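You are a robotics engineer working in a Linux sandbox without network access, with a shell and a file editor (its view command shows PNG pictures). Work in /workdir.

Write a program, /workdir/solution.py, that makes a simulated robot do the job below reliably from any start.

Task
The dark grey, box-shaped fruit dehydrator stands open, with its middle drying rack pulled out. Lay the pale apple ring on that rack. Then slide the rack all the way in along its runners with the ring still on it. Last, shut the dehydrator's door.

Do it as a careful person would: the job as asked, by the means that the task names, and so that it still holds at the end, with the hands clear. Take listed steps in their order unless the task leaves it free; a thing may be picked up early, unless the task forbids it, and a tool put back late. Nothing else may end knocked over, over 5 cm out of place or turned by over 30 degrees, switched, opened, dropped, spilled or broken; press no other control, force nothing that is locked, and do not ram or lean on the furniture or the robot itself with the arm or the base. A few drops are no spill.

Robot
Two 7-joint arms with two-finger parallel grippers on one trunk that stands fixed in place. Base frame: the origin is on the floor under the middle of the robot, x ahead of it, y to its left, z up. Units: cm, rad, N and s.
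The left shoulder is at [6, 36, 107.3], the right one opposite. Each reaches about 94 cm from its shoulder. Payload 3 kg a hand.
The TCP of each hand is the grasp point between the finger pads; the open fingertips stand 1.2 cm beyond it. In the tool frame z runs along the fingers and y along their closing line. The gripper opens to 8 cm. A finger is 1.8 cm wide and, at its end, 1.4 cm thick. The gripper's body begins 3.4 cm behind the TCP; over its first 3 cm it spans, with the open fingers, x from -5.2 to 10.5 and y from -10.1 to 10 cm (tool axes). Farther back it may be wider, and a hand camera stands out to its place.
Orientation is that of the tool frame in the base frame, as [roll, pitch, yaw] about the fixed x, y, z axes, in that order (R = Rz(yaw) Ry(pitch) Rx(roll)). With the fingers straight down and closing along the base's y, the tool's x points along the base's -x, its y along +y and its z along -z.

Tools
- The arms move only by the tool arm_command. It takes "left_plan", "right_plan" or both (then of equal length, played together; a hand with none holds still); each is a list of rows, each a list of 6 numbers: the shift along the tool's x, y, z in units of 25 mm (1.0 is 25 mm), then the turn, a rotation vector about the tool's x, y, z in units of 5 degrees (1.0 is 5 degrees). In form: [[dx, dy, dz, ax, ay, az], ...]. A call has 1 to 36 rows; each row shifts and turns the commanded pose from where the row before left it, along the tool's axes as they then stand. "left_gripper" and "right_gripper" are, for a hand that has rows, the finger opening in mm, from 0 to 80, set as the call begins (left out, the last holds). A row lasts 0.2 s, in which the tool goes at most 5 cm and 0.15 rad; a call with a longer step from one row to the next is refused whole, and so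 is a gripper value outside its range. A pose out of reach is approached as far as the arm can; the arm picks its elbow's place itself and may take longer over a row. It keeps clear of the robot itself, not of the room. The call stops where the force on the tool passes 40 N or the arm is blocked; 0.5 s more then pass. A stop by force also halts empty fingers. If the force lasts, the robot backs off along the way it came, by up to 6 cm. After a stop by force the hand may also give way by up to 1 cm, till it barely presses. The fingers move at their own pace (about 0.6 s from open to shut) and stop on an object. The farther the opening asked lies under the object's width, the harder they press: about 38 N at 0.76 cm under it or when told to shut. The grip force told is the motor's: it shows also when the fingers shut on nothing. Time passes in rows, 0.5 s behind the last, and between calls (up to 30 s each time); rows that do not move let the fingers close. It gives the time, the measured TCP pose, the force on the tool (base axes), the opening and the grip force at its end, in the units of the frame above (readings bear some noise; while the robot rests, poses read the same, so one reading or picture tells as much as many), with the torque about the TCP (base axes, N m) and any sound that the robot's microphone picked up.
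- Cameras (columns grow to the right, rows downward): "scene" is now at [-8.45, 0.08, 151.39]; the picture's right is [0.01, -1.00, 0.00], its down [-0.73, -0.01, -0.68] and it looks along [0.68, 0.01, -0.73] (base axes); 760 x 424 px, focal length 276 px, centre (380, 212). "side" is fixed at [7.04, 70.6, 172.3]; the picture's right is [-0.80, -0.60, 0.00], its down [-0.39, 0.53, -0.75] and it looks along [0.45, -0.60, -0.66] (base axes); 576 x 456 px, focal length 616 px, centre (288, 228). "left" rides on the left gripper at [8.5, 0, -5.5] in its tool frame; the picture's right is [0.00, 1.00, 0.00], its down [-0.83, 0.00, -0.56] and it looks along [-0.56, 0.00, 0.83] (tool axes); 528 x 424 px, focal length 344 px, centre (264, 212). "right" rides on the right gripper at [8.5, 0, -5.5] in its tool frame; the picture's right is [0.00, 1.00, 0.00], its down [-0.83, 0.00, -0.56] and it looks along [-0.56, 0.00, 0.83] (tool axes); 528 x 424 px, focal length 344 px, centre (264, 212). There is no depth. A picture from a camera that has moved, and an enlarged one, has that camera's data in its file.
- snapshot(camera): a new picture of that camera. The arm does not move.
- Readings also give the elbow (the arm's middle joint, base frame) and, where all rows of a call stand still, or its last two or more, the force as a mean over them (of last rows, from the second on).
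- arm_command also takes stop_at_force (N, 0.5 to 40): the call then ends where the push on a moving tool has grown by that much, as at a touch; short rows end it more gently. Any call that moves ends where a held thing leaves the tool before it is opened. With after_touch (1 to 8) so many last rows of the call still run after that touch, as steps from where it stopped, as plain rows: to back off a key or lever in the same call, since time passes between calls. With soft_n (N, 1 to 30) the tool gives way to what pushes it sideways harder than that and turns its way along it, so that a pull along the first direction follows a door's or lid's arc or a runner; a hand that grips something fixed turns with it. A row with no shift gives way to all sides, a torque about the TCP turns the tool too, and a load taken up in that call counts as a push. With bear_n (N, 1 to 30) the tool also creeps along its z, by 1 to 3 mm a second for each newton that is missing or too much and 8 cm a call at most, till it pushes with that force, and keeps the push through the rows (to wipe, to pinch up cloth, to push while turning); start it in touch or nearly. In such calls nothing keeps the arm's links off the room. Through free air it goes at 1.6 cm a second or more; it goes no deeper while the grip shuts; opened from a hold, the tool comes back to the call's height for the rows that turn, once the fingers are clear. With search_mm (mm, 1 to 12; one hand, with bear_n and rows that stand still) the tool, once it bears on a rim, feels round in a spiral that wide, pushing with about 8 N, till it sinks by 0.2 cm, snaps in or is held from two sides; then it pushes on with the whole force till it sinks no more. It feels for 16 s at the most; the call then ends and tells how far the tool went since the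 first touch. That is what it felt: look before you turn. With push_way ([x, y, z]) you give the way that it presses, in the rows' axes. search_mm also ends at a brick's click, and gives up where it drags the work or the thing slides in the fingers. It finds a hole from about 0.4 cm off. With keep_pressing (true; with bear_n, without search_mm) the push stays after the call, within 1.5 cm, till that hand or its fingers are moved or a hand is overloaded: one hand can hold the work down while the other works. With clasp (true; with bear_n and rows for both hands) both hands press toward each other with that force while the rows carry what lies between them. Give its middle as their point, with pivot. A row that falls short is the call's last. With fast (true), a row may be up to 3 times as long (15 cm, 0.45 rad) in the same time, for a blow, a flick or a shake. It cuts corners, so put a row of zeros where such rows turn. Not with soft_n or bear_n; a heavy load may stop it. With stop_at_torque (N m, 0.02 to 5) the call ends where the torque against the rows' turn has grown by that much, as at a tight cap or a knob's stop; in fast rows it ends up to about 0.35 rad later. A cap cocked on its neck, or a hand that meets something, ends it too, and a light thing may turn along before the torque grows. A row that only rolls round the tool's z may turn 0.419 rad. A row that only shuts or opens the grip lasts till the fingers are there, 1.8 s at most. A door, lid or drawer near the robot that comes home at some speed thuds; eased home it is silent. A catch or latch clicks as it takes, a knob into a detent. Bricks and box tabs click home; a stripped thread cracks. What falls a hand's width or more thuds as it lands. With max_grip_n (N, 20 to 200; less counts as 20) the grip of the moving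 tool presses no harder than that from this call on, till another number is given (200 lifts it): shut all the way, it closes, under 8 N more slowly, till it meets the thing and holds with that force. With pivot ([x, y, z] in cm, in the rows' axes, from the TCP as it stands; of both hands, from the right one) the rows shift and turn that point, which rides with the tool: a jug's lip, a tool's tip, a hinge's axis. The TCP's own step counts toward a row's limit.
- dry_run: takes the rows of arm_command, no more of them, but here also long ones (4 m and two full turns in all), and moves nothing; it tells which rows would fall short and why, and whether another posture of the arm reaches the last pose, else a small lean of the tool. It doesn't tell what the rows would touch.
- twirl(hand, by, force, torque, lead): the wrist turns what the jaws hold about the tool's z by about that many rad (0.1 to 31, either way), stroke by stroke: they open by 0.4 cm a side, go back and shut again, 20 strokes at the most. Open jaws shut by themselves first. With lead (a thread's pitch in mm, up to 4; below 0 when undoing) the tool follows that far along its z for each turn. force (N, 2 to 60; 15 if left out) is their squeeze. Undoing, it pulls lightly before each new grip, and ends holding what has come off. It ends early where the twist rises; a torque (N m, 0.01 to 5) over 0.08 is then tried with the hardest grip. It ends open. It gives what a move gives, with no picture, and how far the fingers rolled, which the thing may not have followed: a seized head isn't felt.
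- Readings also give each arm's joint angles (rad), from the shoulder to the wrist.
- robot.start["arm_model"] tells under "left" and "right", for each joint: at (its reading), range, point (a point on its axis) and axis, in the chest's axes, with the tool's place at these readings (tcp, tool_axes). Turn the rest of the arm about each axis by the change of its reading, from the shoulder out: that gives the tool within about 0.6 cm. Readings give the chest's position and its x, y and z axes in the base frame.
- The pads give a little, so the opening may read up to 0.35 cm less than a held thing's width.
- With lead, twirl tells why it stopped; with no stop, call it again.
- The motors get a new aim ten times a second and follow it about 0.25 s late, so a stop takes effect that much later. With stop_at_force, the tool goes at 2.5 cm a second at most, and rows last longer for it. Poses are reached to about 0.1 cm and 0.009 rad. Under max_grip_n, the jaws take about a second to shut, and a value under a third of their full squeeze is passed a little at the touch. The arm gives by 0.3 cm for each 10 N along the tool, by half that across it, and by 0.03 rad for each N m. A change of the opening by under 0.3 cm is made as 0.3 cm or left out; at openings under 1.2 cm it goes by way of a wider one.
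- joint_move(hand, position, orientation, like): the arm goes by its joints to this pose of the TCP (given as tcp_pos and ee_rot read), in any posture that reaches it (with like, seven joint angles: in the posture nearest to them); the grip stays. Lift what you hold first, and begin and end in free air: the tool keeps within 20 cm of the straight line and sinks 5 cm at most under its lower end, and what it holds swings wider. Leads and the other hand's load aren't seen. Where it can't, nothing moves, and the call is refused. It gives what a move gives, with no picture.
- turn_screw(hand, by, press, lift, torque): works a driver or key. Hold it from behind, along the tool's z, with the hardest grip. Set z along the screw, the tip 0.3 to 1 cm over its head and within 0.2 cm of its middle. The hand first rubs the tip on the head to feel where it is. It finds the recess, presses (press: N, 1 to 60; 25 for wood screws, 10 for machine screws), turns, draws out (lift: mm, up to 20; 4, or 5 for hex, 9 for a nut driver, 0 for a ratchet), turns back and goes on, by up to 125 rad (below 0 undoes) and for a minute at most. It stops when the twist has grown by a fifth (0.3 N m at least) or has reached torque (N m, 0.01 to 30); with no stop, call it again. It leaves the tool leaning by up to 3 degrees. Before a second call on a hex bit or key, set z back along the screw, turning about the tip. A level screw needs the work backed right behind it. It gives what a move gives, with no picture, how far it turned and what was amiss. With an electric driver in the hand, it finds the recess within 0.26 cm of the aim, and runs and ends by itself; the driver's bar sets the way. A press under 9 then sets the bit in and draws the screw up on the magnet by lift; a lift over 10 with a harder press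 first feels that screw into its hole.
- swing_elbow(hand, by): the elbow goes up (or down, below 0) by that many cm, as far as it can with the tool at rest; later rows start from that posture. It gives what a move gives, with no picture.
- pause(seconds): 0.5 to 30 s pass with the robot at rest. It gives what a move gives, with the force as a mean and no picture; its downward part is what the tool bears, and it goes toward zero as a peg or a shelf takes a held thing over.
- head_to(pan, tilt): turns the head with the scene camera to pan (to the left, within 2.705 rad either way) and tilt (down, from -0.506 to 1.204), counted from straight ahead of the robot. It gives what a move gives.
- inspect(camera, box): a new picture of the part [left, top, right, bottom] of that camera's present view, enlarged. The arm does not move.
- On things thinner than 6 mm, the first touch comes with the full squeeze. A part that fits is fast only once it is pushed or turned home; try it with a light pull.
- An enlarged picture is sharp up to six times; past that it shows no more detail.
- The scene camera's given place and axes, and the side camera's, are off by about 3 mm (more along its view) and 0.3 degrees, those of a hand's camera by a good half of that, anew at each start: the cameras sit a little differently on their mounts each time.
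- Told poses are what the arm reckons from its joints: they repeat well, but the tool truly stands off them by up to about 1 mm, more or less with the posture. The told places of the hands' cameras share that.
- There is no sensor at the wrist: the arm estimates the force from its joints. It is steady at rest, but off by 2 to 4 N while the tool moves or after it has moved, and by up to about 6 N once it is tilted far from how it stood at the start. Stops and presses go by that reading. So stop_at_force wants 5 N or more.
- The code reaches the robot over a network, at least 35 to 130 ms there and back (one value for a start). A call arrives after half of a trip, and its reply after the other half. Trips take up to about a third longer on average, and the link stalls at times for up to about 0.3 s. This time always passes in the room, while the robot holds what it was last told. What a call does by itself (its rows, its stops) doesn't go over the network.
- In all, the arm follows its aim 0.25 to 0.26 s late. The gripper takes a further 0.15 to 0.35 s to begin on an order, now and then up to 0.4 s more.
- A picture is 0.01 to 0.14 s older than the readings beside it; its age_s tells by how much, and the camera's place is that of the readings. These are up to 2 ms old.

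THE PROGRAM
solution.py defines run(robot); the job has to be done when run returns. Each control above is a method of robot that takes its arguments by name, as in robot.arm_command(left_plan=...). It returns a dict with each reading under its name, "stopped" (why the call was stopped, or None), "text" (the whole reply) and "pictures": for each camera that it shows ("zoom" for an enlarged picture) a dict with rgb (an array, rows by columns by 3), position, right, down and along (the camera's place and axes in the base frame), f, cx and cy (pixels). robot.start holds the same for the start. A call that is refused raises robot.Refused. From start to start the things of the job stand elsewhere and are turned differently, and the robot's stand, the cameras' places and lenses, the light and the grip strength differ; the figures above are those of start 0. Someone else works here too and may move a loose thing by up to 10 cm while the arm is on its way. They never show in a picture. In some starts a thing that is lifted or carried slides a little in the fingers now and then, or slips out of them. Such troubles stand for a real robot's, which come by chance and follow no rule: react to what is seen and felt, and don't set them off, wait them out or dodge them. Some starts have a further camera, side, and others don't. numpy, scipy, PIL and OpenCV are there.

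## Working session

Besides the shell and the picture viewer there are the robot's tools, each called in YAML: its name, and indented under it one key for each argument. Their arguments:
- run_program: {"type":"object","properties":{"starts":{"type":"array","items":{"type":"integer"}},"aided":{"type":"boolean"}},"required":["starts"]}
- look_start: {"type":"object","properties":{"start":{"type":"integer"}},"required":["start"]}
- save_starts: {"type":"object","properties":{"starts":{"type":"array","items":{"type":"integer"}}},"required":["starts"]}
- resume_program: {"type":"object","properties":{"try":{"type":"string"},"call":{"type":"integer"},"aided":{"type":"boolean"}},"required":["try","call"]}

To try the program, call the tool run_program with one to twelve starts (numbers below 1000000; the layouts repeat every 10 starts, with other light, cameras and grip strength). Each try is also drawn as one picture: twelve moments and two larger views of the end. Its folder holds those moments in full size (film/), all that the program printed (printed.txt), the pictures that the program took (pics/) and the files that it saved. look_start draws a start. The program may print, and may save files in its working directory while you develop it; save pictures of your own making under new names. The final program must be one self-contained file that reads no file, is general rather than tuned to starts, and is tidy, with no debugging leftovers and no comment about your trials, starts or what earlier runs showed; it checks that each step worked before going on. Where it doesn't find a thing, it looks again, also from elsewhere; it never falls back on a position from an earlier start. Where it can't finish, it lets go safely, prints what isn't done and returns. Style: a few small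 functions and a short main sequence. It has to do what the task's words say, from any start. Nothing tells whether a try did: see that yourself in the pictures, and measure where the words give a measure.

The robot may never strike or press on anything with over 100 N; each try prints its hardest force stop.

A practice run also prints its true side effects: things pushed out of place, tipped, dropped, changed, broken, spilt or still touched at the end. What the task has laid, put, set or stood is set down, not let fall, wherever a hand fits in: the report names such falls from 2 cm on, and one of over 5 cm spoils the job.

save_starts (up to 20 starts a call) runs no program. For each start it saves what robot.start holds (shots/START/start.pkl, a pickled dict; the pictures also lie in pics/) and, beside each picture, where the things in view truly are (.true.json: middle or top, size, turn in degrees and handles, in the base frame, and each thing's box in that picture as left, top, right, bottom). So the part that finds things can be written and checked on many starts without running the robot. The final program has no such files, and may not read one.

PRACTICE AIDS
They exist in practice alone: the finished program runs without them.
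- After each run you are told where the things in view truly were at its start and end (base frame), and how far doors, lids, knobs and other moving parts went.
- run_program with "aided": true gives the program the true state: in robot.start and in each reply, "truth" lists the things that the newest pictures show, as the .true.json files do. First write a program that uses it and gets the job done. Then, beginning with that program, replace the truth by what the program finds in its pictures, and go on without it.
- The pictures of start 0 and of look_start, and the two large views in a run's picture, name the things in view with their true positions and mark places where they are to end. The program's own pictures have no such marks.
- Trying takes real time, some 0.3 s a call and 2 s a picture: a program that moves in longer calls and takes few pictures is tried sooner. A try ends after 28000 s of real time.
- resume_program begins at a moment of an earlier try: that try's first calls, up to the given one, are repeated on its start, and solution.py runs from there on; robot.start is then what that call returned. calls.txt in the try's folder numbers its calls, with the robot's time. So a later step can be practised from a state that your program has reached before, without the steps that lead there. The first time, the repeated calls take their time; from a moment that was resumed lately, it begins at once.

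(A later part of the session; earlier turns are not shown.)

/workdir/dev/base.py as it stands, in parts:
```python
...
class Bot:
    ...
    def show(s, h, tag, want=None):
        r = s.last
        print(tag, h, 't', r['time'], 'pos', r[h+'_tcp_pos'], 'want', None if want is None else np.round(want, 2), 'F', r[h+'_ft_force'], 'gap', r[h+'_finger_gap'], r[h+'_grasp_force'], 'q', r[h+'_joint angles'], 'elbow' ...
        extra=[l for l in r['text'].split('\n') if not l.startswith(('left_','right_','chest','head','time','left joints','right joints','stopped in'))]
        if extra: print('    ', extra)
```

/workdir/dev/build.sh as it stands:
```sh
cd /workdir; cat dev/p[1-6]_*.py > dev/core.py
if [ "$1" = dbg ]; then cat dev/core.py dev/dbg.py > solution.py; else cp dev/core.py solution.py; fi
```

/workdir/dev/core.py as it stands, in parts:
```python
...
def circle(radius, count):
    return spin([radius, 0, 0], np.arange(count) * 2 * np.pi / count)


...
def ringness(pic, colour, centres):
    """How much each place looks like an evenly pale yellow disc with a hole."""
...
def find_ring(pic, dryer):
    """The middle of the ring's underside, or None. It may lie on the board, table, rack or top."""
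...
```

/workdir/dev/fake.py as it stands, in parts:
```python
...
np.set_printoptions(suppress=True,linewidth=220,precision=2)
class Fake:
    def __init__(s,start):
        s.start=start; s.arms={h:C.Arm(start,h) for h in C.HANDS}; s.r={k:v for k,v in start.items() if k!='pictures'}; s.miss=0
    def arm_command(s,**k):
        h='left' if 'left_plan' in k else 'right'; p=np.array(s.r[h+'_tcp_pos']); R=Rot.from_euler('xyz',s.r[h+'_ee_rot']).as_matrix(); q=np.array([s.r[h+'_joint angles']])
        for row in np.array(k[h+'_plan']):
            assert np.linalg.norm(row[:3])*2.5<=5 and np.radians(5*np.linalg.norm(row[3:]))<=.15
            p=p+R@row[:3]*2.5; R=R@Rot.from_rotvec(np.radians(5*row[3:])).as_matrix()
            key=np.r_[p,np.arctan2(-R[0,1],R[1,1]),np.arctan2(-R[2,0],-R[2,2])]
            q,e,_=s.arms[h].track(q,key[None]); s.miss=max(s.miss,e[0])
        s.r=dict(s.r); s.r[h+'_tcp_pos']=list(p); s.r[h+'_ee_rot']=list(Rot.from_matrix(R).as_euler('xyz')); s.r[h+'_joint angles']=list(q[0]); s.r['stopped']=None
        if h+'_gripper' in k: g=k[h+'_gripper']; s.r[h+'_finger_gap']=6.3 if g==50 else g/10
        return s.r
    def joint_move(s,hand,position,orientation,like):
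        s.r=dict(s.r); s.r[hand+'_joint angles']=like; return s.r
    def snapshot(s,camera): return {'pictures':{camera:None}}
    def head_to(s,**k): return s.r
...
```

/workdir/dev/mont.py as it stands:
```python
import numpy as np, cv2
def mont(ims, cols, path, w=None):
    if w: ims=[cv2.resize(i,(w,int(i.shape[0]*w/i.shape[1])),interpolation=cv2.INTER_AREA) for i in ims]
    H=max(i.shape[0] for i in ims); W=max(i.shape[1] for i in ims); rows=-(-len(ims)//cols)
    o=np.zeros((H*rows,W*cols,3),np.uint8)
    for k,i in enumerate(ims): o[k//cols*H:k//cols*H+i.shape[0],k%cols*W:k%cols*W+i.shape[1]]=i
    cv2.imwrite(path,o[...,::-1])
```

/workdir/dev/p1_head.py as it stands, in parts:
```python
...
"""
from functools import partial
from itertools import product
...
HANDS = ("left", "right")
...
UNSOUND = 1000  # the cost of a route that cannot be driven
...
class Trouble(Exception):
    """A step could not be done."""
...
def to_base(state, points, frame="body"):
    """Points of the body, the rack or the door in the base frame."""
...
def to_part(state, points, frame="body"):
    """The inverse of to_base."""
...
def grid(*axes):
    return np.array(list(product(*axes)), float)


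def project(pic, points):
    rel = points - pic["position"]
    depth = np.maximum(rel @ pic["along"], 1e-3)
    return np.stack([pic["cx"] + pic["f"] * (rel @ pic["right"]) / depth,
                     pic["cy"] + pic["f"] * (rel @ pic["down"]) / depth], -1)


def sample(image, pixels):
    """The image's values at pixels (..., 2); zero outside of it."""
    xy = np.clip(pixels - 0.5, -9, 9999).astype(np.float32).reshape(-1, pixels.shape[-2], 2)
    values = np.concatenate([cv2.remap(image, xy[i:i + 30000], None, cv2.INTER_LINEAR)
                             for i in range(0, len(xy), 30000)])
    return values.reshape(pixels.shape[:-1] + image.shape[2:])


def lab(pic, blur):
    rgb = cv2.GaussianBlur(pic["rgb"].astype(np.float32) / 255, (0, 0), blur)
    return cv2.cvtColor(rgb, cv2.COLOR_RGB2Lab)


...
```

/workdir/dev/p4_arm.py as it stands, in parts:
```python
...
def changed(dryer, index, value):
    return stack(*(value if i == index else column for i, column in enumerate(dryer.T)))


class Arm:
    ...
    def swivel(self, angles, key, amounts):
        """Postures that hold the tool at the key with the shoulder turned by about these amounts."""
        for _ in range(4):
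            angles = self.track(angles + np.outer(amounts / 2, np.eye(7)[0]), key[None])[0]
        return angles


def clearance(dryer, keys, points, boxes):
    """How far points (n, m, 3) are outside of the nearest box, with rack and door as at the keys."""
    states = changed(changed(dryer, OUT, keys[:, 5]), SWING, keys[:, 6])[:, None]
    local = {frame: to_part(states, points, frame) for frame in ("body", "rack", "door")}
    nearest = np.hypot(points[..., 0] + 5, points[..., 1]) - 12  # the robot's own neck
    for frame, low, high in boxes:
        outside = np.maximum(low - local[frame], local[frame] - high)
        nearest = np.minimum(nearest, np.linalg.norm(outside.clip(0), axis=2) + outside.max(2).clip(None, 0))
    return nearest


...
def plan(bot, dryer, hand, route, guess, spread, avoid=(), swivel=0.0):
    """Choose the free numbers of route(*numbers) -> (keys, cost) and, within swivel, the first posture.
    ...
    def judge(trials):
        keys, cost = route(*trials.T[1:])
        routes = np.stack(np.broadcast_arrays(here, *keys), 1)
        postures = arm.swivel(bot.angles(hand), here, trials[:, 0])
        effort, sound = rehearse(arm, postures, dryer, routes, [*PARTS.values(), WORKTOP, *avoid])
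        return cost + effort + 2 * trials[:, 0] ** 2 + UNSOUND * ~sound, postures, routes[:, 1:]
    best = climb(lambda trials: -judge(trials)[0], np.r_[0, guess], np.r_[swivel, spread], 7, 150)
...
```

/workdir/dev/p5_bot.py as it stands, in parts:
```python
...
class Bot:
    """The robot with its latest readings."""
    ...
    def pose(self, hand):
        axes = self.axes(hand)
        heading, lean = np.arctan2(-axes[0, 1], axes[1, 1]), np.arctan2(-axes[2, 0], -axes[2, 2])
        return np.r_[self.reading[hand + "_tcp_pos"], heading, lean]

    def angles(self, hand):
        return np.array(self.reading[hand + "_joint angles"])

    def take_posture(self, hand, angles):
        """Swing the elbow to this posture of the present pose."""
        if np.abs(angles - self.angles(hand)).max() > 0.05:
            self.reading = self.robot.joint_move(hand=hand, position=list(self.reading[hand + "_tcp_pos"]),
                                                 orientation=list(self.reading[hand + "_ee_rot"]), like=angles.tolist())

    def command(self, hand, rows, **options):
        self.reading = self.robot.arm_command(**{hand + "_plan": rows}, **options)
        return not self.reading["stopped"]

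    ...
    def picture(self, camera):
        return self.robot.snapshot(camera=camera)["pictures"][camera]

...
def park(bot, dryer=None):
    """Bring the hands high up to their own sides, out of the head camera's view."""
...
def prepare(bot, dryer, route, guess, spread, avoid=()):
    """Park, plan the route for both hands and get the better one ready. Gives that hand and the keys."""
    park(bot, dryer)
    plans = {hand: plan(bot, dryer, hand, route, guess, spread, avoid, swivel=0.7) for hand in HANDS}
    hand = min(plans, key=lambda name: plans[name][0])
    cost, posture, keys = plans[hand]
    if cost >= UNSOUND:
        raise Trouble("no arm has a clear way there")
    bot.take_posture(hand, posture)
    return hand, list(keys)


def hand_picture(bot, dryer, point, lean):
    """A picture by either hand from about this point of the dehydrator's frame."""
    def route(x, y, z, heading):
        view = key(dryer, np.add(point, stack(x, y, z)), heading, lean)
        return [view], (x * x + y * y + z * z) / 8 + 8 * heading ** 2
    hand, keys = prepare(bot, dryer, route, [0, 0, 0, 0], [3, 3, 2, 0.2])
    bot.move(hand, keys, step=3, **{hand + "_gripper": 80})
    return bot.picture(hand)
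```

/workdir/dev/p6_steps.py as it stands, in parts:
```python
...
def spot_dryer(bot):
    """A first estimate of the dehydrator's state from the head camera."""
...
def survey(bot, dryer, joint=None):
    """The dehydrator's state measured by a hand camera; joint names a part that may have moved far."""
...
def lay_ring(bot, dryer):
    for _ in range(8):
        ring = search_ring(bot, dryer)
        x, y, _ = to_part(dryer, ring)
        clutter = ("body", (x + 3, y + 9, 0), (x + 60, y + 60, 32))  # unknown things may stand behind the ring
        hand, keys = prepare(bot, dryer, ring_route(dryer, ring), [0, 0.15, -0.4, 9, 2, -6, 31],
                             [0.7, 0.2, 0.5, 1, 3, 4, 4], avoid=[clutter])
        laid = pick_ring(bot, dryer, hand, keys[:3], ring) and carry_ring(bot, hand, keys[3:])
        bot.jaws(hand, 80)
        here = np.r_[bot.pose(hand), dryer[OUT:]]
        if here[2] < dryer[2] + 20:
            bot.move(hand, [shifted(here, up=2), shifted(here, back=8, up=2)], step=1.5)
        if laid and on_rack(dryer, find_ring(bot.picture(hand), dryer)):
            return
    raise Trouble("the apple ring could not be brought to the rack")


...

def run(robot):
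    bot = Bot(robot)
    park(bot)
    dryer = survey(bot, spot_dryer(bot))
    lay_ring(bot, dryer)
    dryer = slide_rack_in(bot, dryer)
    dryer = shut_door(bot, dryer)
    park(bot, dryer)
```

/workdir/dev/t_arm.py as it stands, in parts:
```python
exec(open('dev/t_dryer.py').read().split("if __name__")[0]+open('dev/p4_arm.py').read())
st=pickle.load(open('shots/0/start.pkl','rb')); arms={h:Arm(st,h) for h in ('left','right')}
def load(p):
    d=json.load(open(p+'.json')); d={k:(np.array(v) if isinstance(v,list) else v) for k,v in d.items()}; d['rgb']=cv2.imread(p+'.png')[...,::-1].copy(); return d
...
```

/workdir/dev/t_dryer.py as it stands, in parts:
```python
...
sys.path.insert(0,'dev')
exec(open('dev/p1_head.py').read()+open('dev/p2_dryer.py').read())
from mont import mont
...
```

run_program:
  starts: [0]
  aided: true

```text
start 0: the program ran to its end; ended at 27 s after 16 calls; force stops 0; side effects: none; picture: runs/005_start0/film.png
truly, at the start (base frame, cm): apple ring middle [62.0, 42.3, 87.7], turned 180.0 degrees; middle drying tray top [55.0, -5.0, 96.4], turned -180.0 degrees; middle drying tray middle [56.3, -5.0, 96.2], slid to 18.0 (shut 0.0, open 20.0); dehydrator door middle [43.9, 14.5, 98.0], turned to 110.0 degrees (shut 0.0, open 110.0); dehydrator dial middle [57.4, -14.0, 113.2], turned to 0.0 degrees (shut 0.0, open 150.0); apple ring board middle [62.0, 45.3, 86.7], turned 180.0 degrees; top drying tray middle [74.3, -5.0, 103.2], slid to 0.0 (shut 0.0, open 20.0); fruit dehydrator middle [75.2, -5.0, 101.5], turned -90.0 degrees
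truly, at the end (base frame, cm): apple ring middle [62.0, 42.3, 87.7], turned 180.0 degrees; middle drying tray top [55.0, -5.0, 96.4], turned -180.0 degrees; middle drying tray middle [56.3, -5.0, 96.2], slid to 18.0 (shut 0.0, open 20.0); dehydrator door middle [43.9, 14.5, 98.0], turned to 110.0 degrees (shut 0.0, open 110.0)
truly, parts that move: middle drying tray slides from 0 (shut) to 200 (open) mm: 180 at the start, 180 to 180 on the way, 180 at the end; dehydrator door turns from 0 (shut) to 110 (open) degrees: 110 at the start, 110 to 110 on the way, 110 at the end; dehydrator dial turns from 0 (shut) to 150 (open) degrees: 0 at the start, 0 to 0 on the way, 0 at the end; top drying tray slides from 0 (shut) to 200 (open) mm: 0 at the start, 0 to 0 on the way, 0 at the end
0 [ -7.9   -0.01 152.43]
1.2 [-13.31   7.92 152.43]
1.2 [ 1.31 -1.38 -0.53  2.04 -0.74  2.31  0.66] [ 0.71 -1.05 -0.54  2.11 -0.5   1.96  0.21] [ 0.01 -0.02 -0.01 -0.    0.  ] [-9.38, -54.7, 129.2] 1.9000000000000004 None
-1.2 [-0.62 -0.76  0.07  2.16  0.05  1.74 -0.55] [-0.59 -0.76  0.06  2.15  0.04  1.74 -0.54] [ 0.    0.01 -0.02  0.   -0.  ] [-6.8, -26.91, 135.9] 2.9000000000000004 None
-0.8 [-1.49 -0.95  0.49  2.12  0.41  1.89 -1.05] [-1.39 -0.92  0.45  2.13  0.37  1.85 -0.99] [ 0.   -0.03  0.03 -0.    0.  ] [5.9, -15.1, 132.41] 2.0999999999999996 None
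[25.04, 25.01, 115.0]
```

```bash
cd /workdir; ls runs/005_start0/pics; python3 -c "
import sys,glob,cv2
sys.path.insert(0,'dev')
from mont import mont
mont([cv2.imread(f)[...,::-1] for f in sorted(glob.glob('runs/005_start0/pics/*left.png'))],2,'pics/m.png')"; cat $(ls runs/005_start0/pics/*left.json | tail -1)
```

```text
000_left.json
000_left.png
000_right.json
000_right.png
000_scene.json
000_scene.png
000_side.json
000_side.png
005_scene.json
005_scene.png
007_scene.json
007_scene.png
009_scene.json
009_scene.png
017_left.json
017_left.png
019_left.json
019_left.png
{"position": [33.23, 29.95, 111.82], "right": [0.5141, -0.8577, -0.0005], "down": [-0.0631, -0.0384, 0.9972], "along": [-0.8554, -0.5126, -0.0738], "f": 343.8, "cx": 264.0, "cy": 212.0, "age_s": 0.025}
```

View /workdir/pics/m.png

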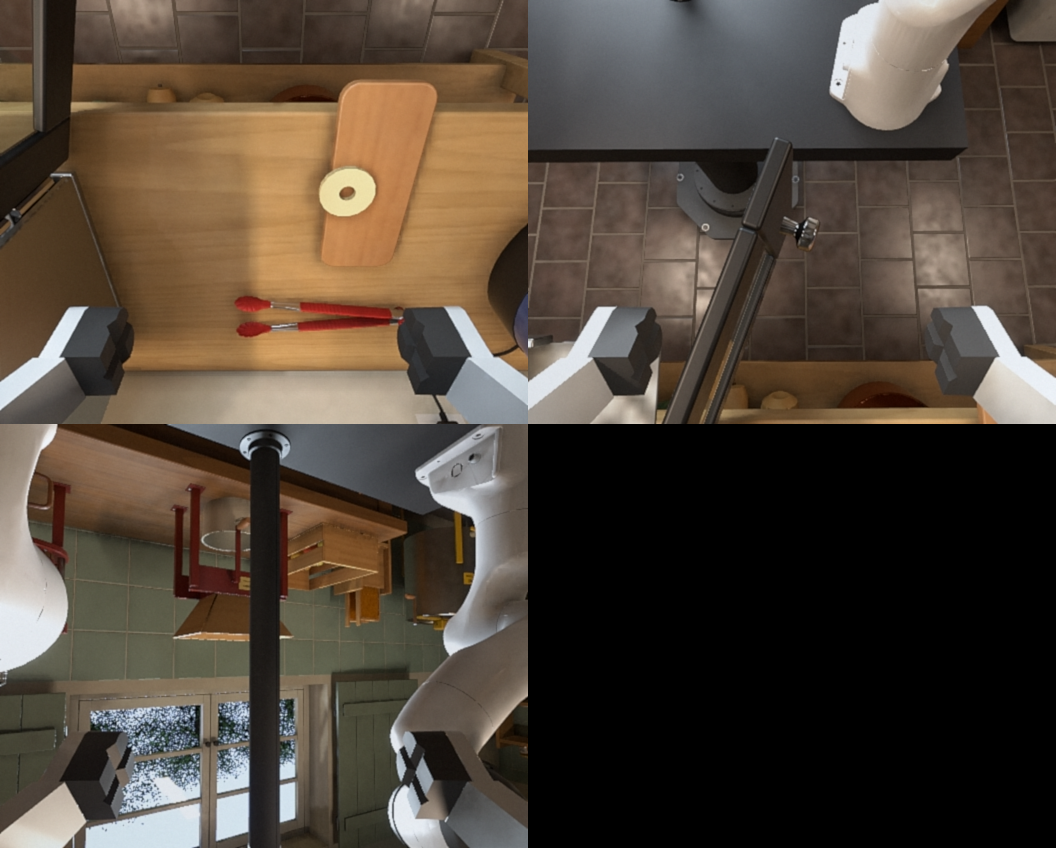

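```bash
cd /workdir; python3 - <<'E'
s=open('dev/p4_arm.py').read()
s=s.replace("np.hypot(points[..., 0] + 5, points[..., 1]) - 12  # the robot's own neck","np.hypot(points[..., 0] + 16, points[..., 1]) - 8  # the robot's own neck")
s=s.replace("""        postures = arm.swivel(bot.angles(hand), here, trials[:, 0])
""","""        turn = np.where(np.abs(trials[:, 0]) < 0.35, 0, trials[:, 0])
        postures = arm.swivel(bot.angles(hand), here, turn)
""").replace("2 * trials[:, 0] ** 2 + UNSOUND","4 * np.abs(turn) + UNSOUND")
open('dev/p4_arm.py','w').write(s)
s=open('dev/p5_bot.py').read()
a=s.index("    def take_posture"); b=s.index("    def command")
s=s[:a]+'''    def take_posture(self, hand, angles):
        """Swing the elbow to about this posture of the present pose."""
        self.reading = self.robot.joint_move(hand=hand, position=list(self.reading[hand + "_tcp_pos"]),
                                             orientation=list(self.reading[hand + "_ee_rot"]), like=angles.tolist())

'''+s[b:]
a=s.index("    plans = {hand"); b=s.index("def hand_picture")
s=s[:a]+'''    for swivel in (0.7, 0.0, 1.0, 0.0):
        plans = {hand: plan(bot, dryer, hand, route, guess, spread, avoid, swivel) for hand in HANDS}
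        hand = min(plans, key=lambda name: plans[name][0])
        cost, posture, keys = plans[hand]
        if np.abs(posture - bot.angles(hand)).max() > 0.1:
            bot.take_posture(hand, posture)
        elif cost < UNSOUND:
            return hand, list(keys)
    raise Trouble("no arm has a clear way there")


'''+s[b:]
open('dev/p5_bot.py','w').write(s)
E
sh dev/build.sh; export OMP_NUM_THREADS=1; (python3 dev/fake.py 1 6 0 2 > /tmp/a.txt 2>&1 &  python3 dev/fake.py 9 8 5 3 > /tmp/b.txt 2>&1; wait); cat /tmp/a.txt /tmp/b.txt
```

```text
[ 73.5 -25.   -0. ] [ 3.5 50.8  1.4] OK miss 0.0 41s hr:20 
   ring_route left['l19(-0.2)', 'r1891(0.3)'] room 1.9(k7) j5 0.3 [ 4 51  3 38 16] [-11  51  27  38  16] [-10   4  12 -23  16] t7  hr:20 
   push_rack right['l24(0.9)', 'r24(1.2)', 'l24(0.0)', 'r19(0.0)'] room 1.6(k3) j5 2.5 [-21   0  12   0  45] [ 1  0 12  0 62] t9  hr:30 
   swing_door left['l39(-0.2)', 'r40(-0.1)'] room 3.2(k2) j5 0.7 [-21  24  22 -85  34] [-11  -5  22 -37  34] t5  hr:27 
   press_door right['l1127(-0.5)', 'r14(0.1)'] room 3.2(k2) j5 2.2 [ -5 -12  12  12  47] t4  hr:30
[69.61 20.19 45.  ] [ 3.5 35.   1.4] OK miss 0.0 40s hr:27 
   ring_route left['l13(0.1)', 'r1473(0.1)'] room 2.4(k7) j5 0.3 [ 4 35  3 37  7] [-8 35 31 37  7] [-11   2  12  -7   7] t7  hr:27 
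   push_rack left['l17(0.1)', 'r22(0.1)'] room 2.1(k3) j5 0.1 [-21   0  12   0  47] [ 1  0 12  0 67] t5  hr:27 
   swing_door left['l36(-0.2)', 'r39(0.3)'] room 2.7(k2) j5 0.3 [ -22   25   22 -110    8] [-12  -6  22 -26   8] t5  hr:27 
   press_door left['l14(-0.1)', 'r15(-0.1)'] room 3.3(k0) j5 0.3 [ -5 -12  12  12  48] t4  hr:27
[58.5 -5.  -0. ] [ 3.5 47.3  1.4] OK miss 0.0 39s hr:11 
   ring_route left['l12(0.1)', 'r2378(0.6)'] room 2.4(k7) j5 0.2 [ 4 47  3 39  8] [-8 47 35 39  8] [-10   2  12  -6   8] t7  hr:11 
   push_rack left['l21(0.1)', 'r24(-0.1)'] room 1.1(k3) j5 0.2 [-21   0  12   0  33] [ 1  0 12  0 57] t5  hr:11 
   swing_door left['l34(0.2)', 'r49(-0.2)'] room 2.8(k2) j5 0.2 [ -23   25   22 -110    9] [-12  -7  22 -25   9] t5  hr:11 
   press_door left['l15(-0.1)', 'r20(0.4)'] room 2.9(k2) j5 0.3 [ -5 -12  12   7  43] t4  hr:11
[58.5  0.  -0. ] [ 3.5 52.   1.4] OK miss 0.0 38s hr:10 
   ring_route left['l12(0.2)', 'r3993(2.1)'] room 2.4(k7) j5 0.1 [ 4 52  3 43  7] [-9 52 31 43  7] [-10   2  12  -7   7] t8  hr:10 
   push_rack left['l20(-0.1)', 'r21(-0.0)'] room 1.4(k3) j5 0.2 [-21   0  12   0  35] [ 1  0 12  0 60] t4  hr:10 
   swing_door left['l35(0.3)', 'r50(-0.2)'] room 2.9(k2) j5 0.2 [ -22   24   22 -110   10] [-12  -6  22 -24  10] t5  hr:10 
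   press_door left['l15(0.1)', 'r17(0.2)'] room 2.9(k2) j5 0.2 [ -5 -12  12   7  43] t4  hr:10
[ 73.5 -25.   -0. ] [10.5 42.   1.4] OK miss 0.0 47s hr:21 
   ring_route left['l19(0.0)', 'r2269(-0.6)'] room 1.9(k7) j5 0.3 [10 42  3 32 15] [-12  42  27  32  15] [-10   3  12 -27  15] t7  hr:21 
   push_rack left['l24(0.8)', 'r24(1.2)', 'l21(0.0)', 'r1038(0.0)'] room 1.7(k3) j5 0.6 [-21   0  12  -3  40] [ 0  0 12 -3 68] t9  hr:21 
   swing_door left['l42(-0.8)', 'r43(0.6)', 'l39(0.0)', 'r43(0.0)'] room 3.3(k2) j5 0.8 [-22  24  22 -83  38] [-11  -6  22 -40  38] t8  hr:21 
   press_door right['l1142(-1.3)', 'r18(1.0)', 'l1135(0.0)', 'r14(0.0)'] room 3.3(k2) j5 2.2 [ -5 -12  12  12  48] t7  hr:30
[69.61 13.09 45.  ] [10.6 42.   1.4] OK miss 0.0 38s hr:28 
   ring_route left['l14(-0.3)', 'r2089(0.2)'] room 2.4(k7) j5 0.4 [11 42  3 38  6] [-9 42 34 38  6] [-10   1  12  -9   6] t7  hr:28 
   push_rack left['l17(0.2)', 'r25(-0.4)'] room 2.1(k3) j5 0.2 [-21   0  12   0  41] [ 1  0 12  0 66] t5  hr:29 
   swing_door left['l35(0.3)', 'r36(0.3)'] room 2.5(k2) j5 0.4 [ -23   25   22 -111    6] [-12  -7  22 -26   6] t4  hr:27 
   press_door left['l15(-0.1)', 'r16(0.0)'] room 3.0(k4) j5 0.3 [ -5 -12  12  -6  47] t4  hr:29
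[58.5 10.  -0. ] [ 3.5 31.1  1.4] OK miss 0.1 48s hl:8 
   ring_route left['l17(1.2)', 'r2900(0.4)', 'l12(0.0)', 'r2484(0.0)'] room 2.4(k7) j5 1.4 [ 4 31  3 39  8] [-8 31 34 39  8] [-10   1  12  -8   8] t13  hl:18 
   push_rack right['l34(-1.3)', 'r19(0.1)'] room 1.5(k3) j5 0.5 [-21   0  12   0  43] [ 1  0 12  0 60] t4  hl:18 
   swing_door left['l39(-0.8)', 'r76(-0.2)', 'l35(0.0)', 'r76(0.0)'] room 3.1(k2) j5 0.8 [ -20   24   22 -111   14] [-11  -4  22 -20  14] t10  hl:17 
   press_door left['l18(-0.3)', 'r20(0.1)'] room 2.6(k4) j5 1.4 [ -5 -12  12  -2  38] t4  hl:16
[58.5  0.  -0. ] [ 3.5 35.9  1.4] OK miss 0.0 37s hr:9 
   ring_route left['l12(0.0)', 'r1571(0.3)'] room 2.4(k7) j5 0.2 [ 4 36  3 37  7] [-8 36 35 37  7] [-10   2  12  -8   7] t7  hr:9 
   push_rack left['l20(-0.1)', 'r20(-0.0)'] room 1.4(k3) j5 0.2 [-21   0  12   0  34] [ 1  0 12  0 60] t4  hr:9 
   swing_door left['l35(-0.0)', 'r50(0.2)'] room 2.8(k2) j5 0.2 [ -22   24   22 -110   10] [-11  -6  22 -24  10] t5  hr:9 
   press_door left['l15(-0.1)', 'r18(-0.1)'] room 2.9(k2) j5 0.2 [ -5 -12  12   7  43] t4  hr:9
```

```bash
cd /workdir; cat > dev/dbg.py <<'E'


# ---- debug wrapper
import re, time, traceback, pickle
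np.set_printoptions(suppress=True, precision=2, linewidth=200)
_F = open("log.txt", "w")
_G = {"n": 0}
def LOG(*a):
    print(*a, file=_F, flush=True)
def _wrap(name, show):
    f = globals()[name]
    def g(*a, **k):
        t = time.time(); r = f(*a, **k)
        LOG(name, show(a, r), "%.1fs" % (time.time() - t)); return r
    globals()[name] = g
_wrap("fit_dryer", lambda a, r: (r[0] * [1, 1, 1, 57.3, 1, 57.3], round(r[1], 2)))
_wrap("scan_joint", lambda a, r: r[4:] * [1, 57.3])
_wrap("find_ring", lambda a, r: r if r is None else (r, to_part(a[1], r)))
def _enter(name):
    f = globals()[name]
    def g(*a, **k):
        LOG(">>", name); r = f(*a, **k); LOG("<<", name, r if isinstance(r, (bool, np.bool_)) else ""); return r
    globals()[name] = g
for _n in "survey pick_ring carry_ring push_rack swing_door press_door".split():
    _enter(_n)
class _Spy:
    def __init__(s, robot): s.r = robot; s.start = robot.start; s.Refused = robot.Refused
    def __getattr__(s, name):
        def call(**k):
            _G["n"] += 1
            r = getattr(s.r, name)(**k)
            if name in ("arm_command", "joint_move"):
                h = k.get("hand") or ("left" if "left_plan" in k else "right")
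                snd = re.findall(r"heard[^\n]*", r["text"])
                LOG("  #%d t%.0f" % (_G["n"], r["time"]), name[:5], h[0], len(k.get(h + "_plan", [])), np.array(r[h + "_tcp_pos"]), "q", np.array(r[h + "_joint angles"]),
                    "F", np.array(r[h + "_ft_force"]).round(1), "gap", r[h + "_finger_gap"], "gf", r[h + "_grasp_force"], r["stopped"] or "", *snd)
            else:
                LOG("  #%d" % _G["n"], name, k)
                if "pictures" in r and r["pictures"]:
                    pickle.dump(r["pictures"], open("pic%03d.pkl" % _G["n"], "wb"))
            return r
        return call
_run = run
def run(robot):
    _run(_Spy(robot))
E
python3 - <<'E'
s=open('dev/p6_steps.py').read()
s=s[:s.index('def run')]+'''def run(robot):
    bot, dryer = Bot(robot), None
    steps = [("laying the ring", lay_ring), ("sliding the rack in", slide_rack_in), ("shutting the door", shut_door)]
    try:
        park(bot)
        dryer = survey(bot, spot_dryer(bot))
        while steps:
            dryer = steps[0][1](bot, dryer)
            steps.pop(0)
    except (Trouble, robot.Refused) as trouble:
        print(f"Not done: {', '.join(name for name, _ in steps)} ({trouble}).")
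    with suppress(Trouble, robot.Refused):
        park(bot, dryer)
'''
s=s.replace("""find_ring(bot.picture(hand), dryer)):
            return
""","""find_ring(bot.picture(hand), dryer)):
            return dryer
""")
open('dev/p6_steps.py','w').write(s)
s=open('dev/p1_head.py').read()
s=s.replace("from functools","from contextlib import suppress\nfrom functools")
open('dev/p1_head.py','w').write(s)
s=open('dev/fake.py').read()
s=s.replace("class Fake:\n","class Fake:\n    Refused=KeyError\n")
open('dev/fake.py','w').write(s)
E
sh dev/build.sh dbg
```

```text
(no output)
```

run_program:
  starts: [0]

```text
start 0: the program ran to its end; ended at 212 s after 72 calls; force stops 0; side effects: none; picture: runs/006_start0/film.png
truly, at the start (base frame, cm): apple ring middle [62.0, 42.3, 87.7], turned 180.0 degrees; middle drying tray top [55.0, -5.0, 96.4], turned -180.0 degrees; middle drying tray middle [56.3, -5.0, 96.2], slid to 18.0 (shut 0.0, open 20.0); dehydrator door middle [43.9, 14.5, 98.0], turned to 110.0 degrees (shut 0.0, open 110.0); dehydrator dial middle [57.4, -14.0, 113.2], turned to 0.0 degrees (shut 0.0, open 150.0); apple ring board middle [62.0, 45.3, 86.7], turned 180.0 degrees; top drying tray middle [74.3, -5.0, 103.2], slid to 0.0 (shut 0.0, open 20.0); fruit dehydrator middle [75.2, -5.0, 101.5], turned -90.0 degrees
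truly, at the end (base frame, cm): apple ring middle [65.8, -2.5, 96.7], turned 133.0 degrees; middle drying tray middle [74.3, -5.0, 96.2], slid to 0.0 (shut 0.0, open 20.0); dehydrator door middle [43.9, 14.5, 98.0], turned to 110.0 degrees (shut 0.0, open 110.0)
truly, parts that move: middle drying tray slides from 0 (shut) to 200 (open) mm: 180 at the start, -0 to 180 on the way, 0 at the end; dehydrator door turns from 0 (shut) to 110 (open) degrees: 110 at the start, 110 to 110 on the way, 110 at the end; dehydrator dial turns from 0 (shut) to 150 (open) degrees: 0 at the start, 0 to 0 on the way, 0 at the end; top drying tray slides from 0 (shut) to 200 (open) mm: 0 at the start, 0 to 0 on the way, 0 at the end; steriliser thermostat turns from 0 (shut) to 160 (open) degrees: 0 at the start, 0 to 0 on the way, 0 at the end; bottom drying tray slides from 0 (shut) to 200 (open) mm: 0 at the start, 0 to 0 on the way, 0 at the end
Not done: sliding the rack in, shutting the door (the apple ring was not found).
```

```bash
cd /workdir; cut -c1-210 runs/006_start0/log.txt | grep -v "option"; ls runs/006_start0/pics
```

```text
  #1 t3 arm_c l 10 [ 32.02  50.08 130.08] q [-0.1  -0.79 -0.22  2.15 -0.16  1.76 -0.28] F [-0.2  1.1  0.7] gap 8.0 gf 0.0 
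  #2 t6 arm_c r 14 [ 32.09 -49.99 129.99] q [ 0.13 -0.83 -0.34  2.14 -0.25  1.79 -0.16] F [1.4 0.5 0.5] gap 8.0 gf 0.1 
  #3 head_to {'pan': 0.0, 'tilt': 0.7}
  #4 snapshot {'camera': 'scene'}
fit_dryer (array([ 58.98,  -5.02,  85.31,  -0.07,  18.07, 110.12]), np.float64(0.43)) 0.6s
fit_dryer (array([ 59.08,  -4.99,  85.28,  -0.2 ,  19.99, 109.91]), np.float64(0.44)) 0.6s
fit_dryer (array([ 59.12,  -5.  ,  85.26,  -0.16,  20.03, 110.02]), np.float64(0.44)) 0.6s
fit_dryer (array([ 59.04,  -4.98,  85.32,  -0.15,  19.98, 109.92]), np.float64(0.44)) 0.6s
fit_dryer (array([ 50.56,  -0.67, 101.88,  90.1 ,  17.6 ,  91.1 ]), np.float64(0.18)) 0.8s
>> survey
  #5 t16 arm_c r 14 [ 28.95 -10.01 129.24] q [ 0.21 -0.82  0.43  2.18  0.2   1.55  0.55] F [ 0.7 -1.3 -0.1] gap 8.0 gf 0.1 
  #6 snapshot {'camera': 'right'}
fit_dryer (array([ 58.64,  -4.88,  85.79,   0.01,  18.25, 109.85]), np.float64(0.4)) 0.7s
<< survey 
  #7 head_to {'pan': 0.29192646263401756, 'tilt': 0.7}
  #8 snapshot {'camera': 'scene'}
find_ring (array([63.33, 43.02, 85.79]), array([ 4.7, 47.9,  0. ])) 0.4s
  #9 t23 arm_c r 15 [ 31.98 -50.03 130.04] q [ 0.13 -0.83 -0.34  2.14 -0.25  1.8  -0.15] F [-0.2  0.6  0.9] gap 8.0 gf 0.1 
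>> pick_ring
  #10 t34 arm_c l 15 [ 61.31  41.46 111.08] q [-0.1  -0.05  0.02  2.05 -0.06  1.05  0.58] F [ 0.3 -0.1  1.9] gap 8.0 gf 0.1 
  #11 snapshot {'camera': 'left'}
find_ring (array([62.  , 42.35, 87.39]), array([ 3.37, 47.23,  1.61])) 0.1s
  #12 t41 arm_c l 6 [61.28 41.86 96.54] q [-0.1   0.12  0.01  2.24 -0.09  0.7   0.62] F [ 2.6 -0.2  1.9] gap 8.0 gf 0.1 
  #13 snapshot {'camera': 'left'}
find_ring (array([62.01, 42.33, 87.52]), array([ 3.38, 47.21,  1.73])) 0.1s
  #14 t44 arm_c l 3 [62.07 42.35 90.58] q [-0.11  0.25  0.    2.23 -0.11  0.56  0.62] F [0.9 2.  2.2] gap 8.0 gf 0.1 
  #15 t47 arm_c l 11 [62.03 42.36 88.78] q [-0.11  0.29  0.    2.24 -0.1   0.53  0.61] F [-0.7  2.1  2.4] gap 8.0 gf 0.0 stopped in row 10 (left hand): the force on the tool changed by as much as was asked; the
  #16 t47 arm_c l 1 [62.03 42.36 88.9 ] q [-0.11  0.29  0.    2.24 -0.1   0.53  0.61] F [-0.2  2.5  0.8] gap 8.0 gf 0.0 
  #17 t50 arm_c l 6 [62.03 42.37 88.91] q [-0.1   0.29 -0.    2.24 -0.11  0.53  0.63] F [-0.8  2.4  1.1] gap 5.0 gf 0.1 
<< pick_ring False
  #18 t53 arm_c l 6 [62.03 42.37 88.91] q [-0.1   0.29 -0.    2.24 -0.11  0.53  0.63] F [-0.9  2.3  1. ] gap 8.0 gf 0.1 
  #19 t55 arm_c l 8 [61.38 41.8  98.82] q [-0.1   0.09  0.01  2.21 -0.08  0.75  0.61] F [-1.   1.6  1.1] gap 8.0 gf 0.1 
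  #20 head_to {'pan': 0.29192646263401756, 'tilt': 0.7}
  #21 snapshot {'camera': 'scene'}
find_ring (array([66.35, 45.26, 87.19]), array([ 7.72, 50.14,  1.4 ])) 0.4s
  #22 t61 arm_c l 15 [ 31.85  50.04 129.89] q [-0.12 -0.79 -0.21  2.16 -0.15  1.75 -0.3 ] F [-0.6  0.1  0.4] gap 8.0 gf 0.0 
>> pick_ring
  #23 t72 arm_c l 16 [ 64.35  43.4  110.77] q [-0.13  0.05  0.03  1.94 -0.09  1.07  0.71] F [0.  2.1 1.1] gap 8.0 gf 0.0 
  #24 snapshot {'camera': 'left'}
find_ring (array([66.66, 45.56, 87.24]), array([ 8.04, 50.44,  1.46])) 0.1s
  #25 t78 arm_c l 6 [65.98 44.86 96.49] q [-0.14  0.25  0.01  2.06 -0.11  0.74  0.73] F [-0.6  0.1 -0.2] gap 8.0 gf 0.0 
  #26 snapshot {'camera': 'left'}
find_ring (array([66.58, 45.49, 87.51]), array([ 7.96, 50.37,  1.72])) 0.1s
  #27 t82 arm_c l 3 [66.56 45.57 90.63] q [-0.14  0.37 -0.    2.06 -0.12  0.62  0.73] F [-1.7  0.9  0.5] gap 8.0 gf 0.1 
  #28 t84 arm_c l 11 [66.59 45.55 88.8 ] q [-0.13  0.4  -0.01  2.06 -0.13  0.58  0.74] F [0.2 1.6 3.4] gap 8.0 gf 0.0 stopped in row 9 (left hand): the force on the tool changed by as much as was asked; the com
  #29 t85 arm_c l 1 [66.6  45.52 88.91] q [-0.13  0.4  -0.01  2.06 -0.14  0.59  0.74] F [0.4 1.  2.8] gap 8.0 gf 0.1 
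  #30 t88 arm_c l 6 [66.6  45.53 88.9 ] q [-0.13  0.4  -0.01  2.06 -0.14  0.59  0.74] F [0.5 0.8 2.8] gap 6.28 gf 18.7 
<< pick_ring True
>> carry_ring
  #31 t88 arm_c l 2 [66.42 45.21 92.46] q [-0.14  0.33 -0.    2.06 -0.12  0.65  0.73] F [0.4 0.3 0.3] gap 6.28 gf 17.8 
  #32 t92 arm_c l 12 [ 50.23  45.33 117.62] q [-0.15 -0.41 -0.02  2.25 -0.08  1.2   0.63] F [-0.6  0.2  0.7] gap 6.29 gf 17.7 
  #33 t96 arm_c l 20 [ 50.37  -2.58 117.75] q [ 0.28  0.01  0.46  1.8  -0.08  1.22  0.63] F [-1.7  2.5  0.4] gap 6.26 gf 17.5 
  #34 t98 arm_c l 7 [ 47.88  -2.47 100.46] q [ 0.3   0.1   0.47  2.16 -0.17  0.79  0.74] F [1.5 1.7 2.3] gap 6.26 gf 16.8 
  #35 t101 arm_c l 14 [47.89 -2.55 97.93] q [ 0.31  0.14  0.46  2.18 -0.21  0.74  0.78] F [1.6 0.3 1.9] gap 6.26 gf 17.5 stopped in row 11 (left hand): the force on the tool changed by as much as was asked; the
<< carry_ring True
  #36 t103 arm_c l 6 [47.9  -2.55 97.93] q [ 0.3   0.15  0.46  2.18 -0.2   0.74  0.77] F [1.7 0.9 1.1] gap 7.97 gf 0.0 
  #37 t106 arm_c l 8 [ 46.91  -2.41 107.84] q [ 0.3  -0.02  0.47  2.1  -0.08  0.96  0.68] F [0.7 0.1 0.5] gap 7.97 gf 0.1 
  #38 snapshot {'camera': 'left'}
find_ring (array([48.15, -2.52, 96.23]), array([-10.49,   2.37,  10.44])) 0.2s
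>> survey
  #39 t112 arm_c l 21 [ 31.98  50.08 129.83] q [ 0.04 -0.81 -0.29  2.15 -0.21  1.78 -0.22] F [ 0.7 -0.5 -0.8] gap 7.97 gf 0.1 
  #40 t118 arm_c r 14 [ 28.69 -10.06 129.76] q [ 0.22 -0.82  0.42  2.17  0.21  1.57  0.54] F [-0.2 -0.1  0.1] gap 8.0 gf 0.0 
  #41 snapshot {'camera': 'right'}
fit_dryer (array([ 58.61,  -4.9 ,  85.77,  -0.04,  18.17, 109.97]), np.float64(0.42)) 0.6s
<< survey 
>> push_rack
  #42 t124 arm_c r 15 [ 31.96 -49.88 130.15] q [ 0.12 -0.83 -0.32  2.14 -0.25  1.79 -0.16] F [-1.   0.1  0.8] gap 8.0 gf 0.0 
  #43 t133 arm_c l 20 [ 37.74  -4.97 113.36] q [-0.1  -0.58  1.03  2.36  0.02  0.72  0.94] F [-2.4  1.7 -0.6] gap 0.0 gf 29.8 
  #44 t135 arm_c l 9 [37.57 -4.7  97.22] q [-0.5  -0.52  1.52  2.54 -0.08  0.33  1.17] F [0.3 2.5 2.2] gap 0.0 gf 29.6 
  #45 t144 arm_c l 8 [57.29 -5.07 97.34] q [-1.21 -0.93  1.86  2.23 -0.09 -0.07  1.22] F [ 1.4  1.9 -0.8] gap 0.0 gf 29.5 
  #46 t147 arm_c l 23 [58.89 -5.   97.33] q [-1.26 -0.94  1.89  2.2  -0.09 -0.08  1.21] F [1.7 5.1 1.4] gap 0.0 gf 29.5 stopped in row 15 (left hand): the force on the tool changed by as much as was asked; the 
  #47 t149 arm_c l 4 [53.17 -4.76 97.23] q [-1.06 -0.94  1.81  2.34 -0.06 -0.07  1.23] F [0.7 3.9 1.2] gap 0.0 gf 29.4 
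  #48 t151 arm_c l 7 [ 44.57  -4.93 111.8 ] q [-0.38 -0.36  1.18  2.2   0.02  0.77  0.82] F [ 0.7  0.5 -0.3] gap 7.98 gf 0.0 
  #49 snapshot {'camera': 'left'}
<< push_rack 
>> survey
  #50 t157 arm_c l 21 [ 31.93  49.92 130.24] q [-0.14 -0.78 -0.19  2.14 -0.14  1.77 -0.31] F [0.1 0.2 0.1] gap 7.98 gf 0.0 
  #51 t163 arm_c r 14 [ 28.69 -10.   129.78] q [ 0.2  -0.82  0.43  2.17  0.21  1.57  0.53] F [-0.3 -0.3  0.5] gap 8.0 gf 0.1 
  #52 snapshot {'camera': 'right'}
scan_joint [  0.   109.97] 0.2s
fit_dryer (array([ 58.66,  -4.89,  85.74,   0.17,   0.07, 110.37]), np.float64(0.4)) 0.7s
<< survey 
find_ring None 0.2s
  #53 head_to {'pan': 0.2919263289309062, 'tilt': 0.7}
  #54 snapshot {'camera': 'scene'}
find_ring None 0.4s
  #55 snapshot {'camera': 'left'}
find_ring None 0.2s
  #56 snapshot {'camera': 'right'}
find_ring None 0.3s
  #57 t171 arm_c r 15 [ 31.84 -50.08 129.96] q [ 0.1  -0.83 -0.32  2.14 -0.24  1.79 -0.17] F [-0.8  1.   0.5] gap 8.0 gf 0.0 
  #58 t175 arm_c l 8 [ 46.57  33.15 123.76] q [-0.04 -0.57  0.09  2.23  0.04  1.33  0.04] F [1.1 1.6 0.5] gap 7.98 gf 0.0 
  #59 snapshot {'camera': 'left'}
find_ring None 0.2s
  #60 t178 arm_c l 9 [ 32.03  50.1  130.02] q [-0.14 -0.78 -0.2   2.15 -0.14  1.76 -0.32] F [ 0.2 -0.6  1. ] gap 7.98 gf 0.0 
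  #61 t182 arm_c l 5 [ 44.55  53.03 125.78] q [-0.1  -0.53 -0.26  2.13 -0.09  1.39 -0.33] F [-0.8  0.6  1.3] gap 7.98 gf 0.2 
  #62 snapshot {'camera': 'left'}
find_ring None 0.2s
  #63 t184 arm_c l 6 [ 31.97  49.93 129.94] q [-0.14 -0.79 -0.19  2.16 -0.14  1.75 -0.31] F [-0.6 -0.9  1.8] gap 7.98 gf 0.1 
  #64 t190 arm_c r 16 [ 34.83  -5.08 123.79] q [ 0.23 -0.57  0.48  2.15  0.17  1.39  0.61] F [-0.2 -1.2  0.3] gap 8.0 gf 0.0 
  #65 snapshot {'camera': 'right'}
find_ring None 0.3s
  #66 t196 arm_c r 17 [ 31.99 -49.92 129.86] q [ 0.1  -0.83 -0.32  2.15 -0.24  1.78 -0.17] F [0.1 0.1 0.7] gap 8.0 gf 0.1 
  #67 t200 arm_c r 7 [ 46.73 -40.85 123.8 ] q [ 0.21 -0.58 -0.26  2.22 -0.14  1.34  0.  ] F [-0.1 -1.2  1.2] gap 8.0 gf 0.1 
  #68 snapshot {'camera': 'right'}
find_ring None 0.2s
  #69 t202 arm_c r 7 [ 31.99 -50.11 130.02] q [ 0.12 -0.83 -0.33  2.15 -0.25  1.79 -0.17] F [0.5 1.  0.9] gap 8.0 gf 0.0 
  #70 t207 arm_c l 12 [ 58.48  27.17 125.74] q [ 0.   -0.18  0.15  1.83  0.    1.34  0.15] F [-0.8  1.8  0.9] gap 7.98 gf 0.0 
  #71 snapshot {'camera': 'left'}
find_ring None 0.2s
  #72 t212 arm_c l 13 [ 31.91  50.02 129.88] q [-0.14 -0.79 -0.2   2.16 -0.14  1.75 -0.31] F [0.  0.7 2.4] gap 7.98 gf 0.1 
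000_left.json
000_left.png
000_right.json
000_right.png
000_scene.json
000_scene.png
000_side.json
000_side.png
005_scene.json
005_scene.png
008_right.json
008_right.png
010_scene.json
010_scene.png
014_left.json
014_left.png
017_left.json
017_left.png
027_scene.json
027_scene.png
031_left.json
031_left.png
034_left.json
034_left.png
050_left.json
050_left.png
055_right.json
055_right.png
065_left.json
065_left.png
069_right.json
069_right.png
072_scene.json
072_scene.png
073_left.json
073_left.png
074_right.json
074_right.png
078_left.json
078_left.png
081_left.json
081_left.png
085_right.json
085_right.png
089_right.json
089_right.png
093_left.json
093_left.png
```

```bash
cd /workdir; python3 -c "
import sys,glob,cv2
sys.path.insert(0,'dev')
from mont import mont
mont([cv2.imread('runs/006_start0/pics/'+f+'.png')[...,::-1] for f in ('017_left','050_left','065_left','069_right','085_right','072_scene')],3,'pics/m.png',528)"
```

```text
(no output)
```

View /workdir/pics/m.png

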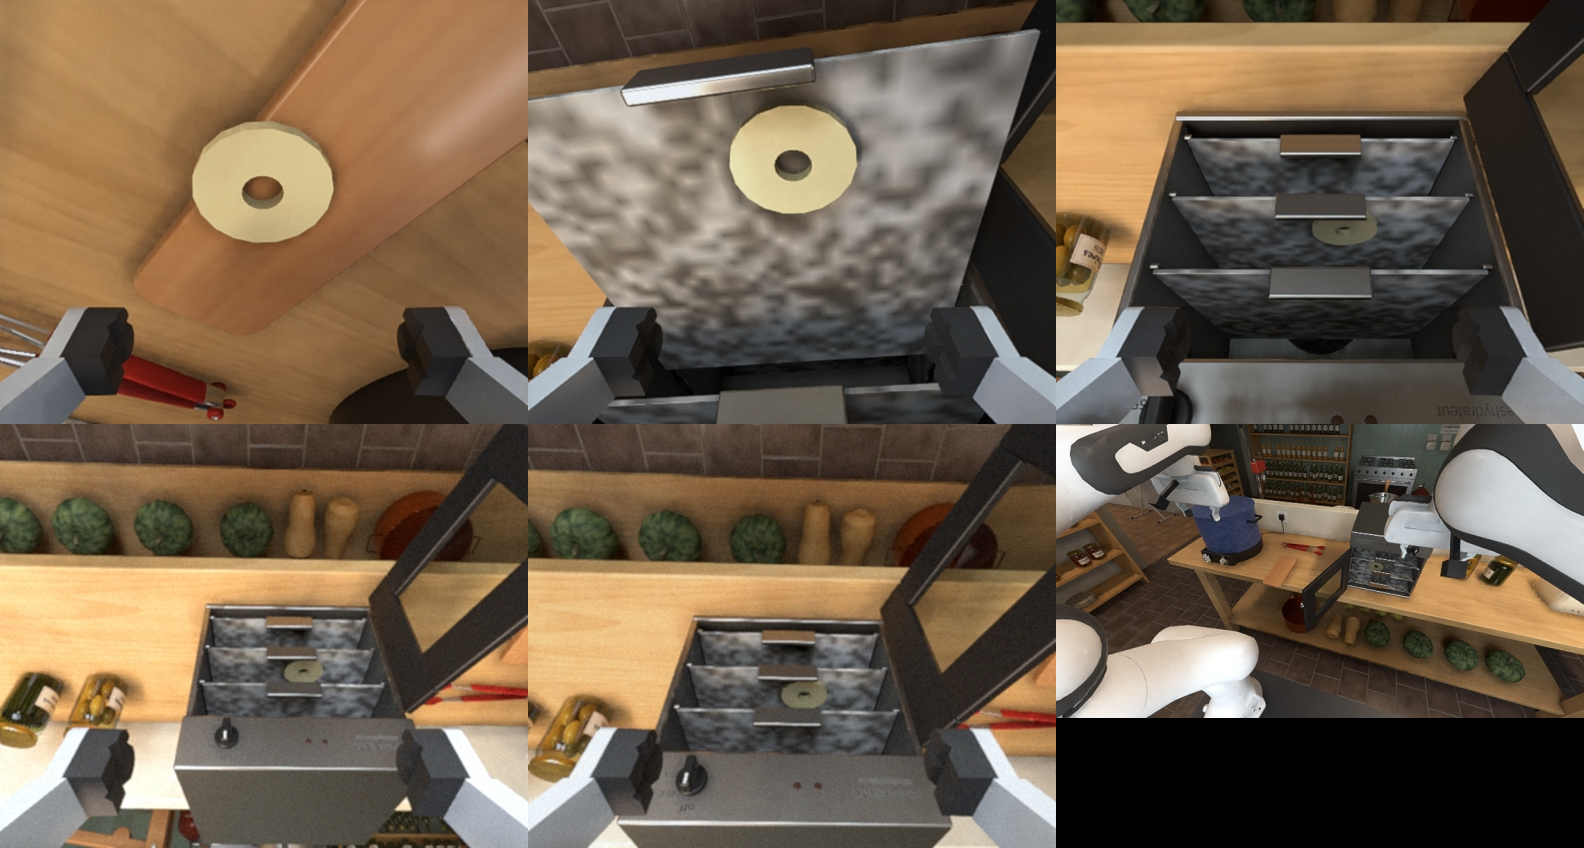

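```bash
cd /workdir; cat > /tmp/r.py <<'E'
import pickle,sys,numpy as np,glob
sys.path.insert(0,'dev'); import core as C
np.set_printoptions(suppress=True,linewidth=220,precision=2)
def conv(p): return {a:np.array(b) for a,b in p.items() if a in('rgb','position','right','down','along','f','cx','cy')}
def best(p,d):
    c=C.to_base(d,C.grid(np.arange(5,20,.4),np.arange(-10,10,.4),[10.4]),'rack'); col=C.lab(p,.8); s=C.ringness(p,col,c)
    m=c[s.argmax()]; f=C.sample(col,C.project(p,m+[0,0,.7]+C.circle(2.3,12)[None]))[0]
    return s.max().round(2),C.to_part(d,m,'rack'),f.mean(0),f.std(0)
d=np.array([58.66,-4.89,85.74,0,0,1.92])
for n in (49,52,54,56,65):
    p=list(pickle.load(open(f'runs/006_start0/pic{n:03d}.pkl','rb')).values())[0]; print(n,*best(conv(p),d))
for i in range(10):
    P=pickle.load(open(f'runs/003_start{i}/pics.pkl','rb')); t=P['truth']; d=np.array([*t['O'][:2],86,t['yaw'],18,np.radians(110)])
    print('empty',i,*best(conv(P['front']),d), best(conv(P['front']),C.changed(d,4,0))[0])
E
python3 /tmp/r.py
```

```text
49 2.01 [ 8.2  2.  10.4] [36.56 -2.47 10.66] [3.1  0.43 0.75]
52 2.5 [ 7.   2.8 10.4] [49.39 -1.88 15.27] [4.67 1.   0.97]
54 3.12 [ 7.   2.4 10.4] [37.08 -2.15 11.59] [1.25 0.29 0.83]
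56 2.55 [ 7.   2.4 10.4] [46.49 -2.12 14.89] [4.73 0.99 0.99]
65 2.79 [ 7.   2.8 10.4] [46.35 -2.22 14.44] [4.7  1.39 1.25]
empty 0 1.53 [18.6 -1.2 10.4] [54.19  1.65  6.56] [4.92 0.86 2.26] 0.65
empty 1 1.3 [15.8  6.  10.4] [61.02  2.34  7.93] [9.37 0.37 0.64] 0.8
empty 2 0.81 [ 6.2  1.2 10.4] [60.94  0.66  6.58] [11.78  0.47  1.66] 0.0
empty 3 1.34 [15.8  6.  10.4] [58.24  1.9   7.14] [9.77 0.33 0.56] 0.63
empty 4 1.35 [19.4 -1.6 10.4] [45.17  0.71  4.69] [4.53 0.61 1.74] 0.77
empty 5 1.33 [  5.  -10.   10.4] [70.18  2.51 10.11] [7.76 0.32 0.7 ] 0.39
empty 6 1.0 [ 6.6 -0.4 10.4] [67.8   3.09 10.22] [7.35 0.42 1.04] 0.69
empty 7 1.21 [14.6  8.4 10.4] [56.69  0.96  6.06] [4.81 0.42 0.82] 0.57
empty 8 0.0 [  5.  -10.   10.4] [66.32  5.16 11.09] [8.23 0.38 0.71] 0.0
empty 9 1.22 [  5.  -10.   10.4] [84.29  2.71 14.14] [6.82 1.09 0.78] 0.91
```

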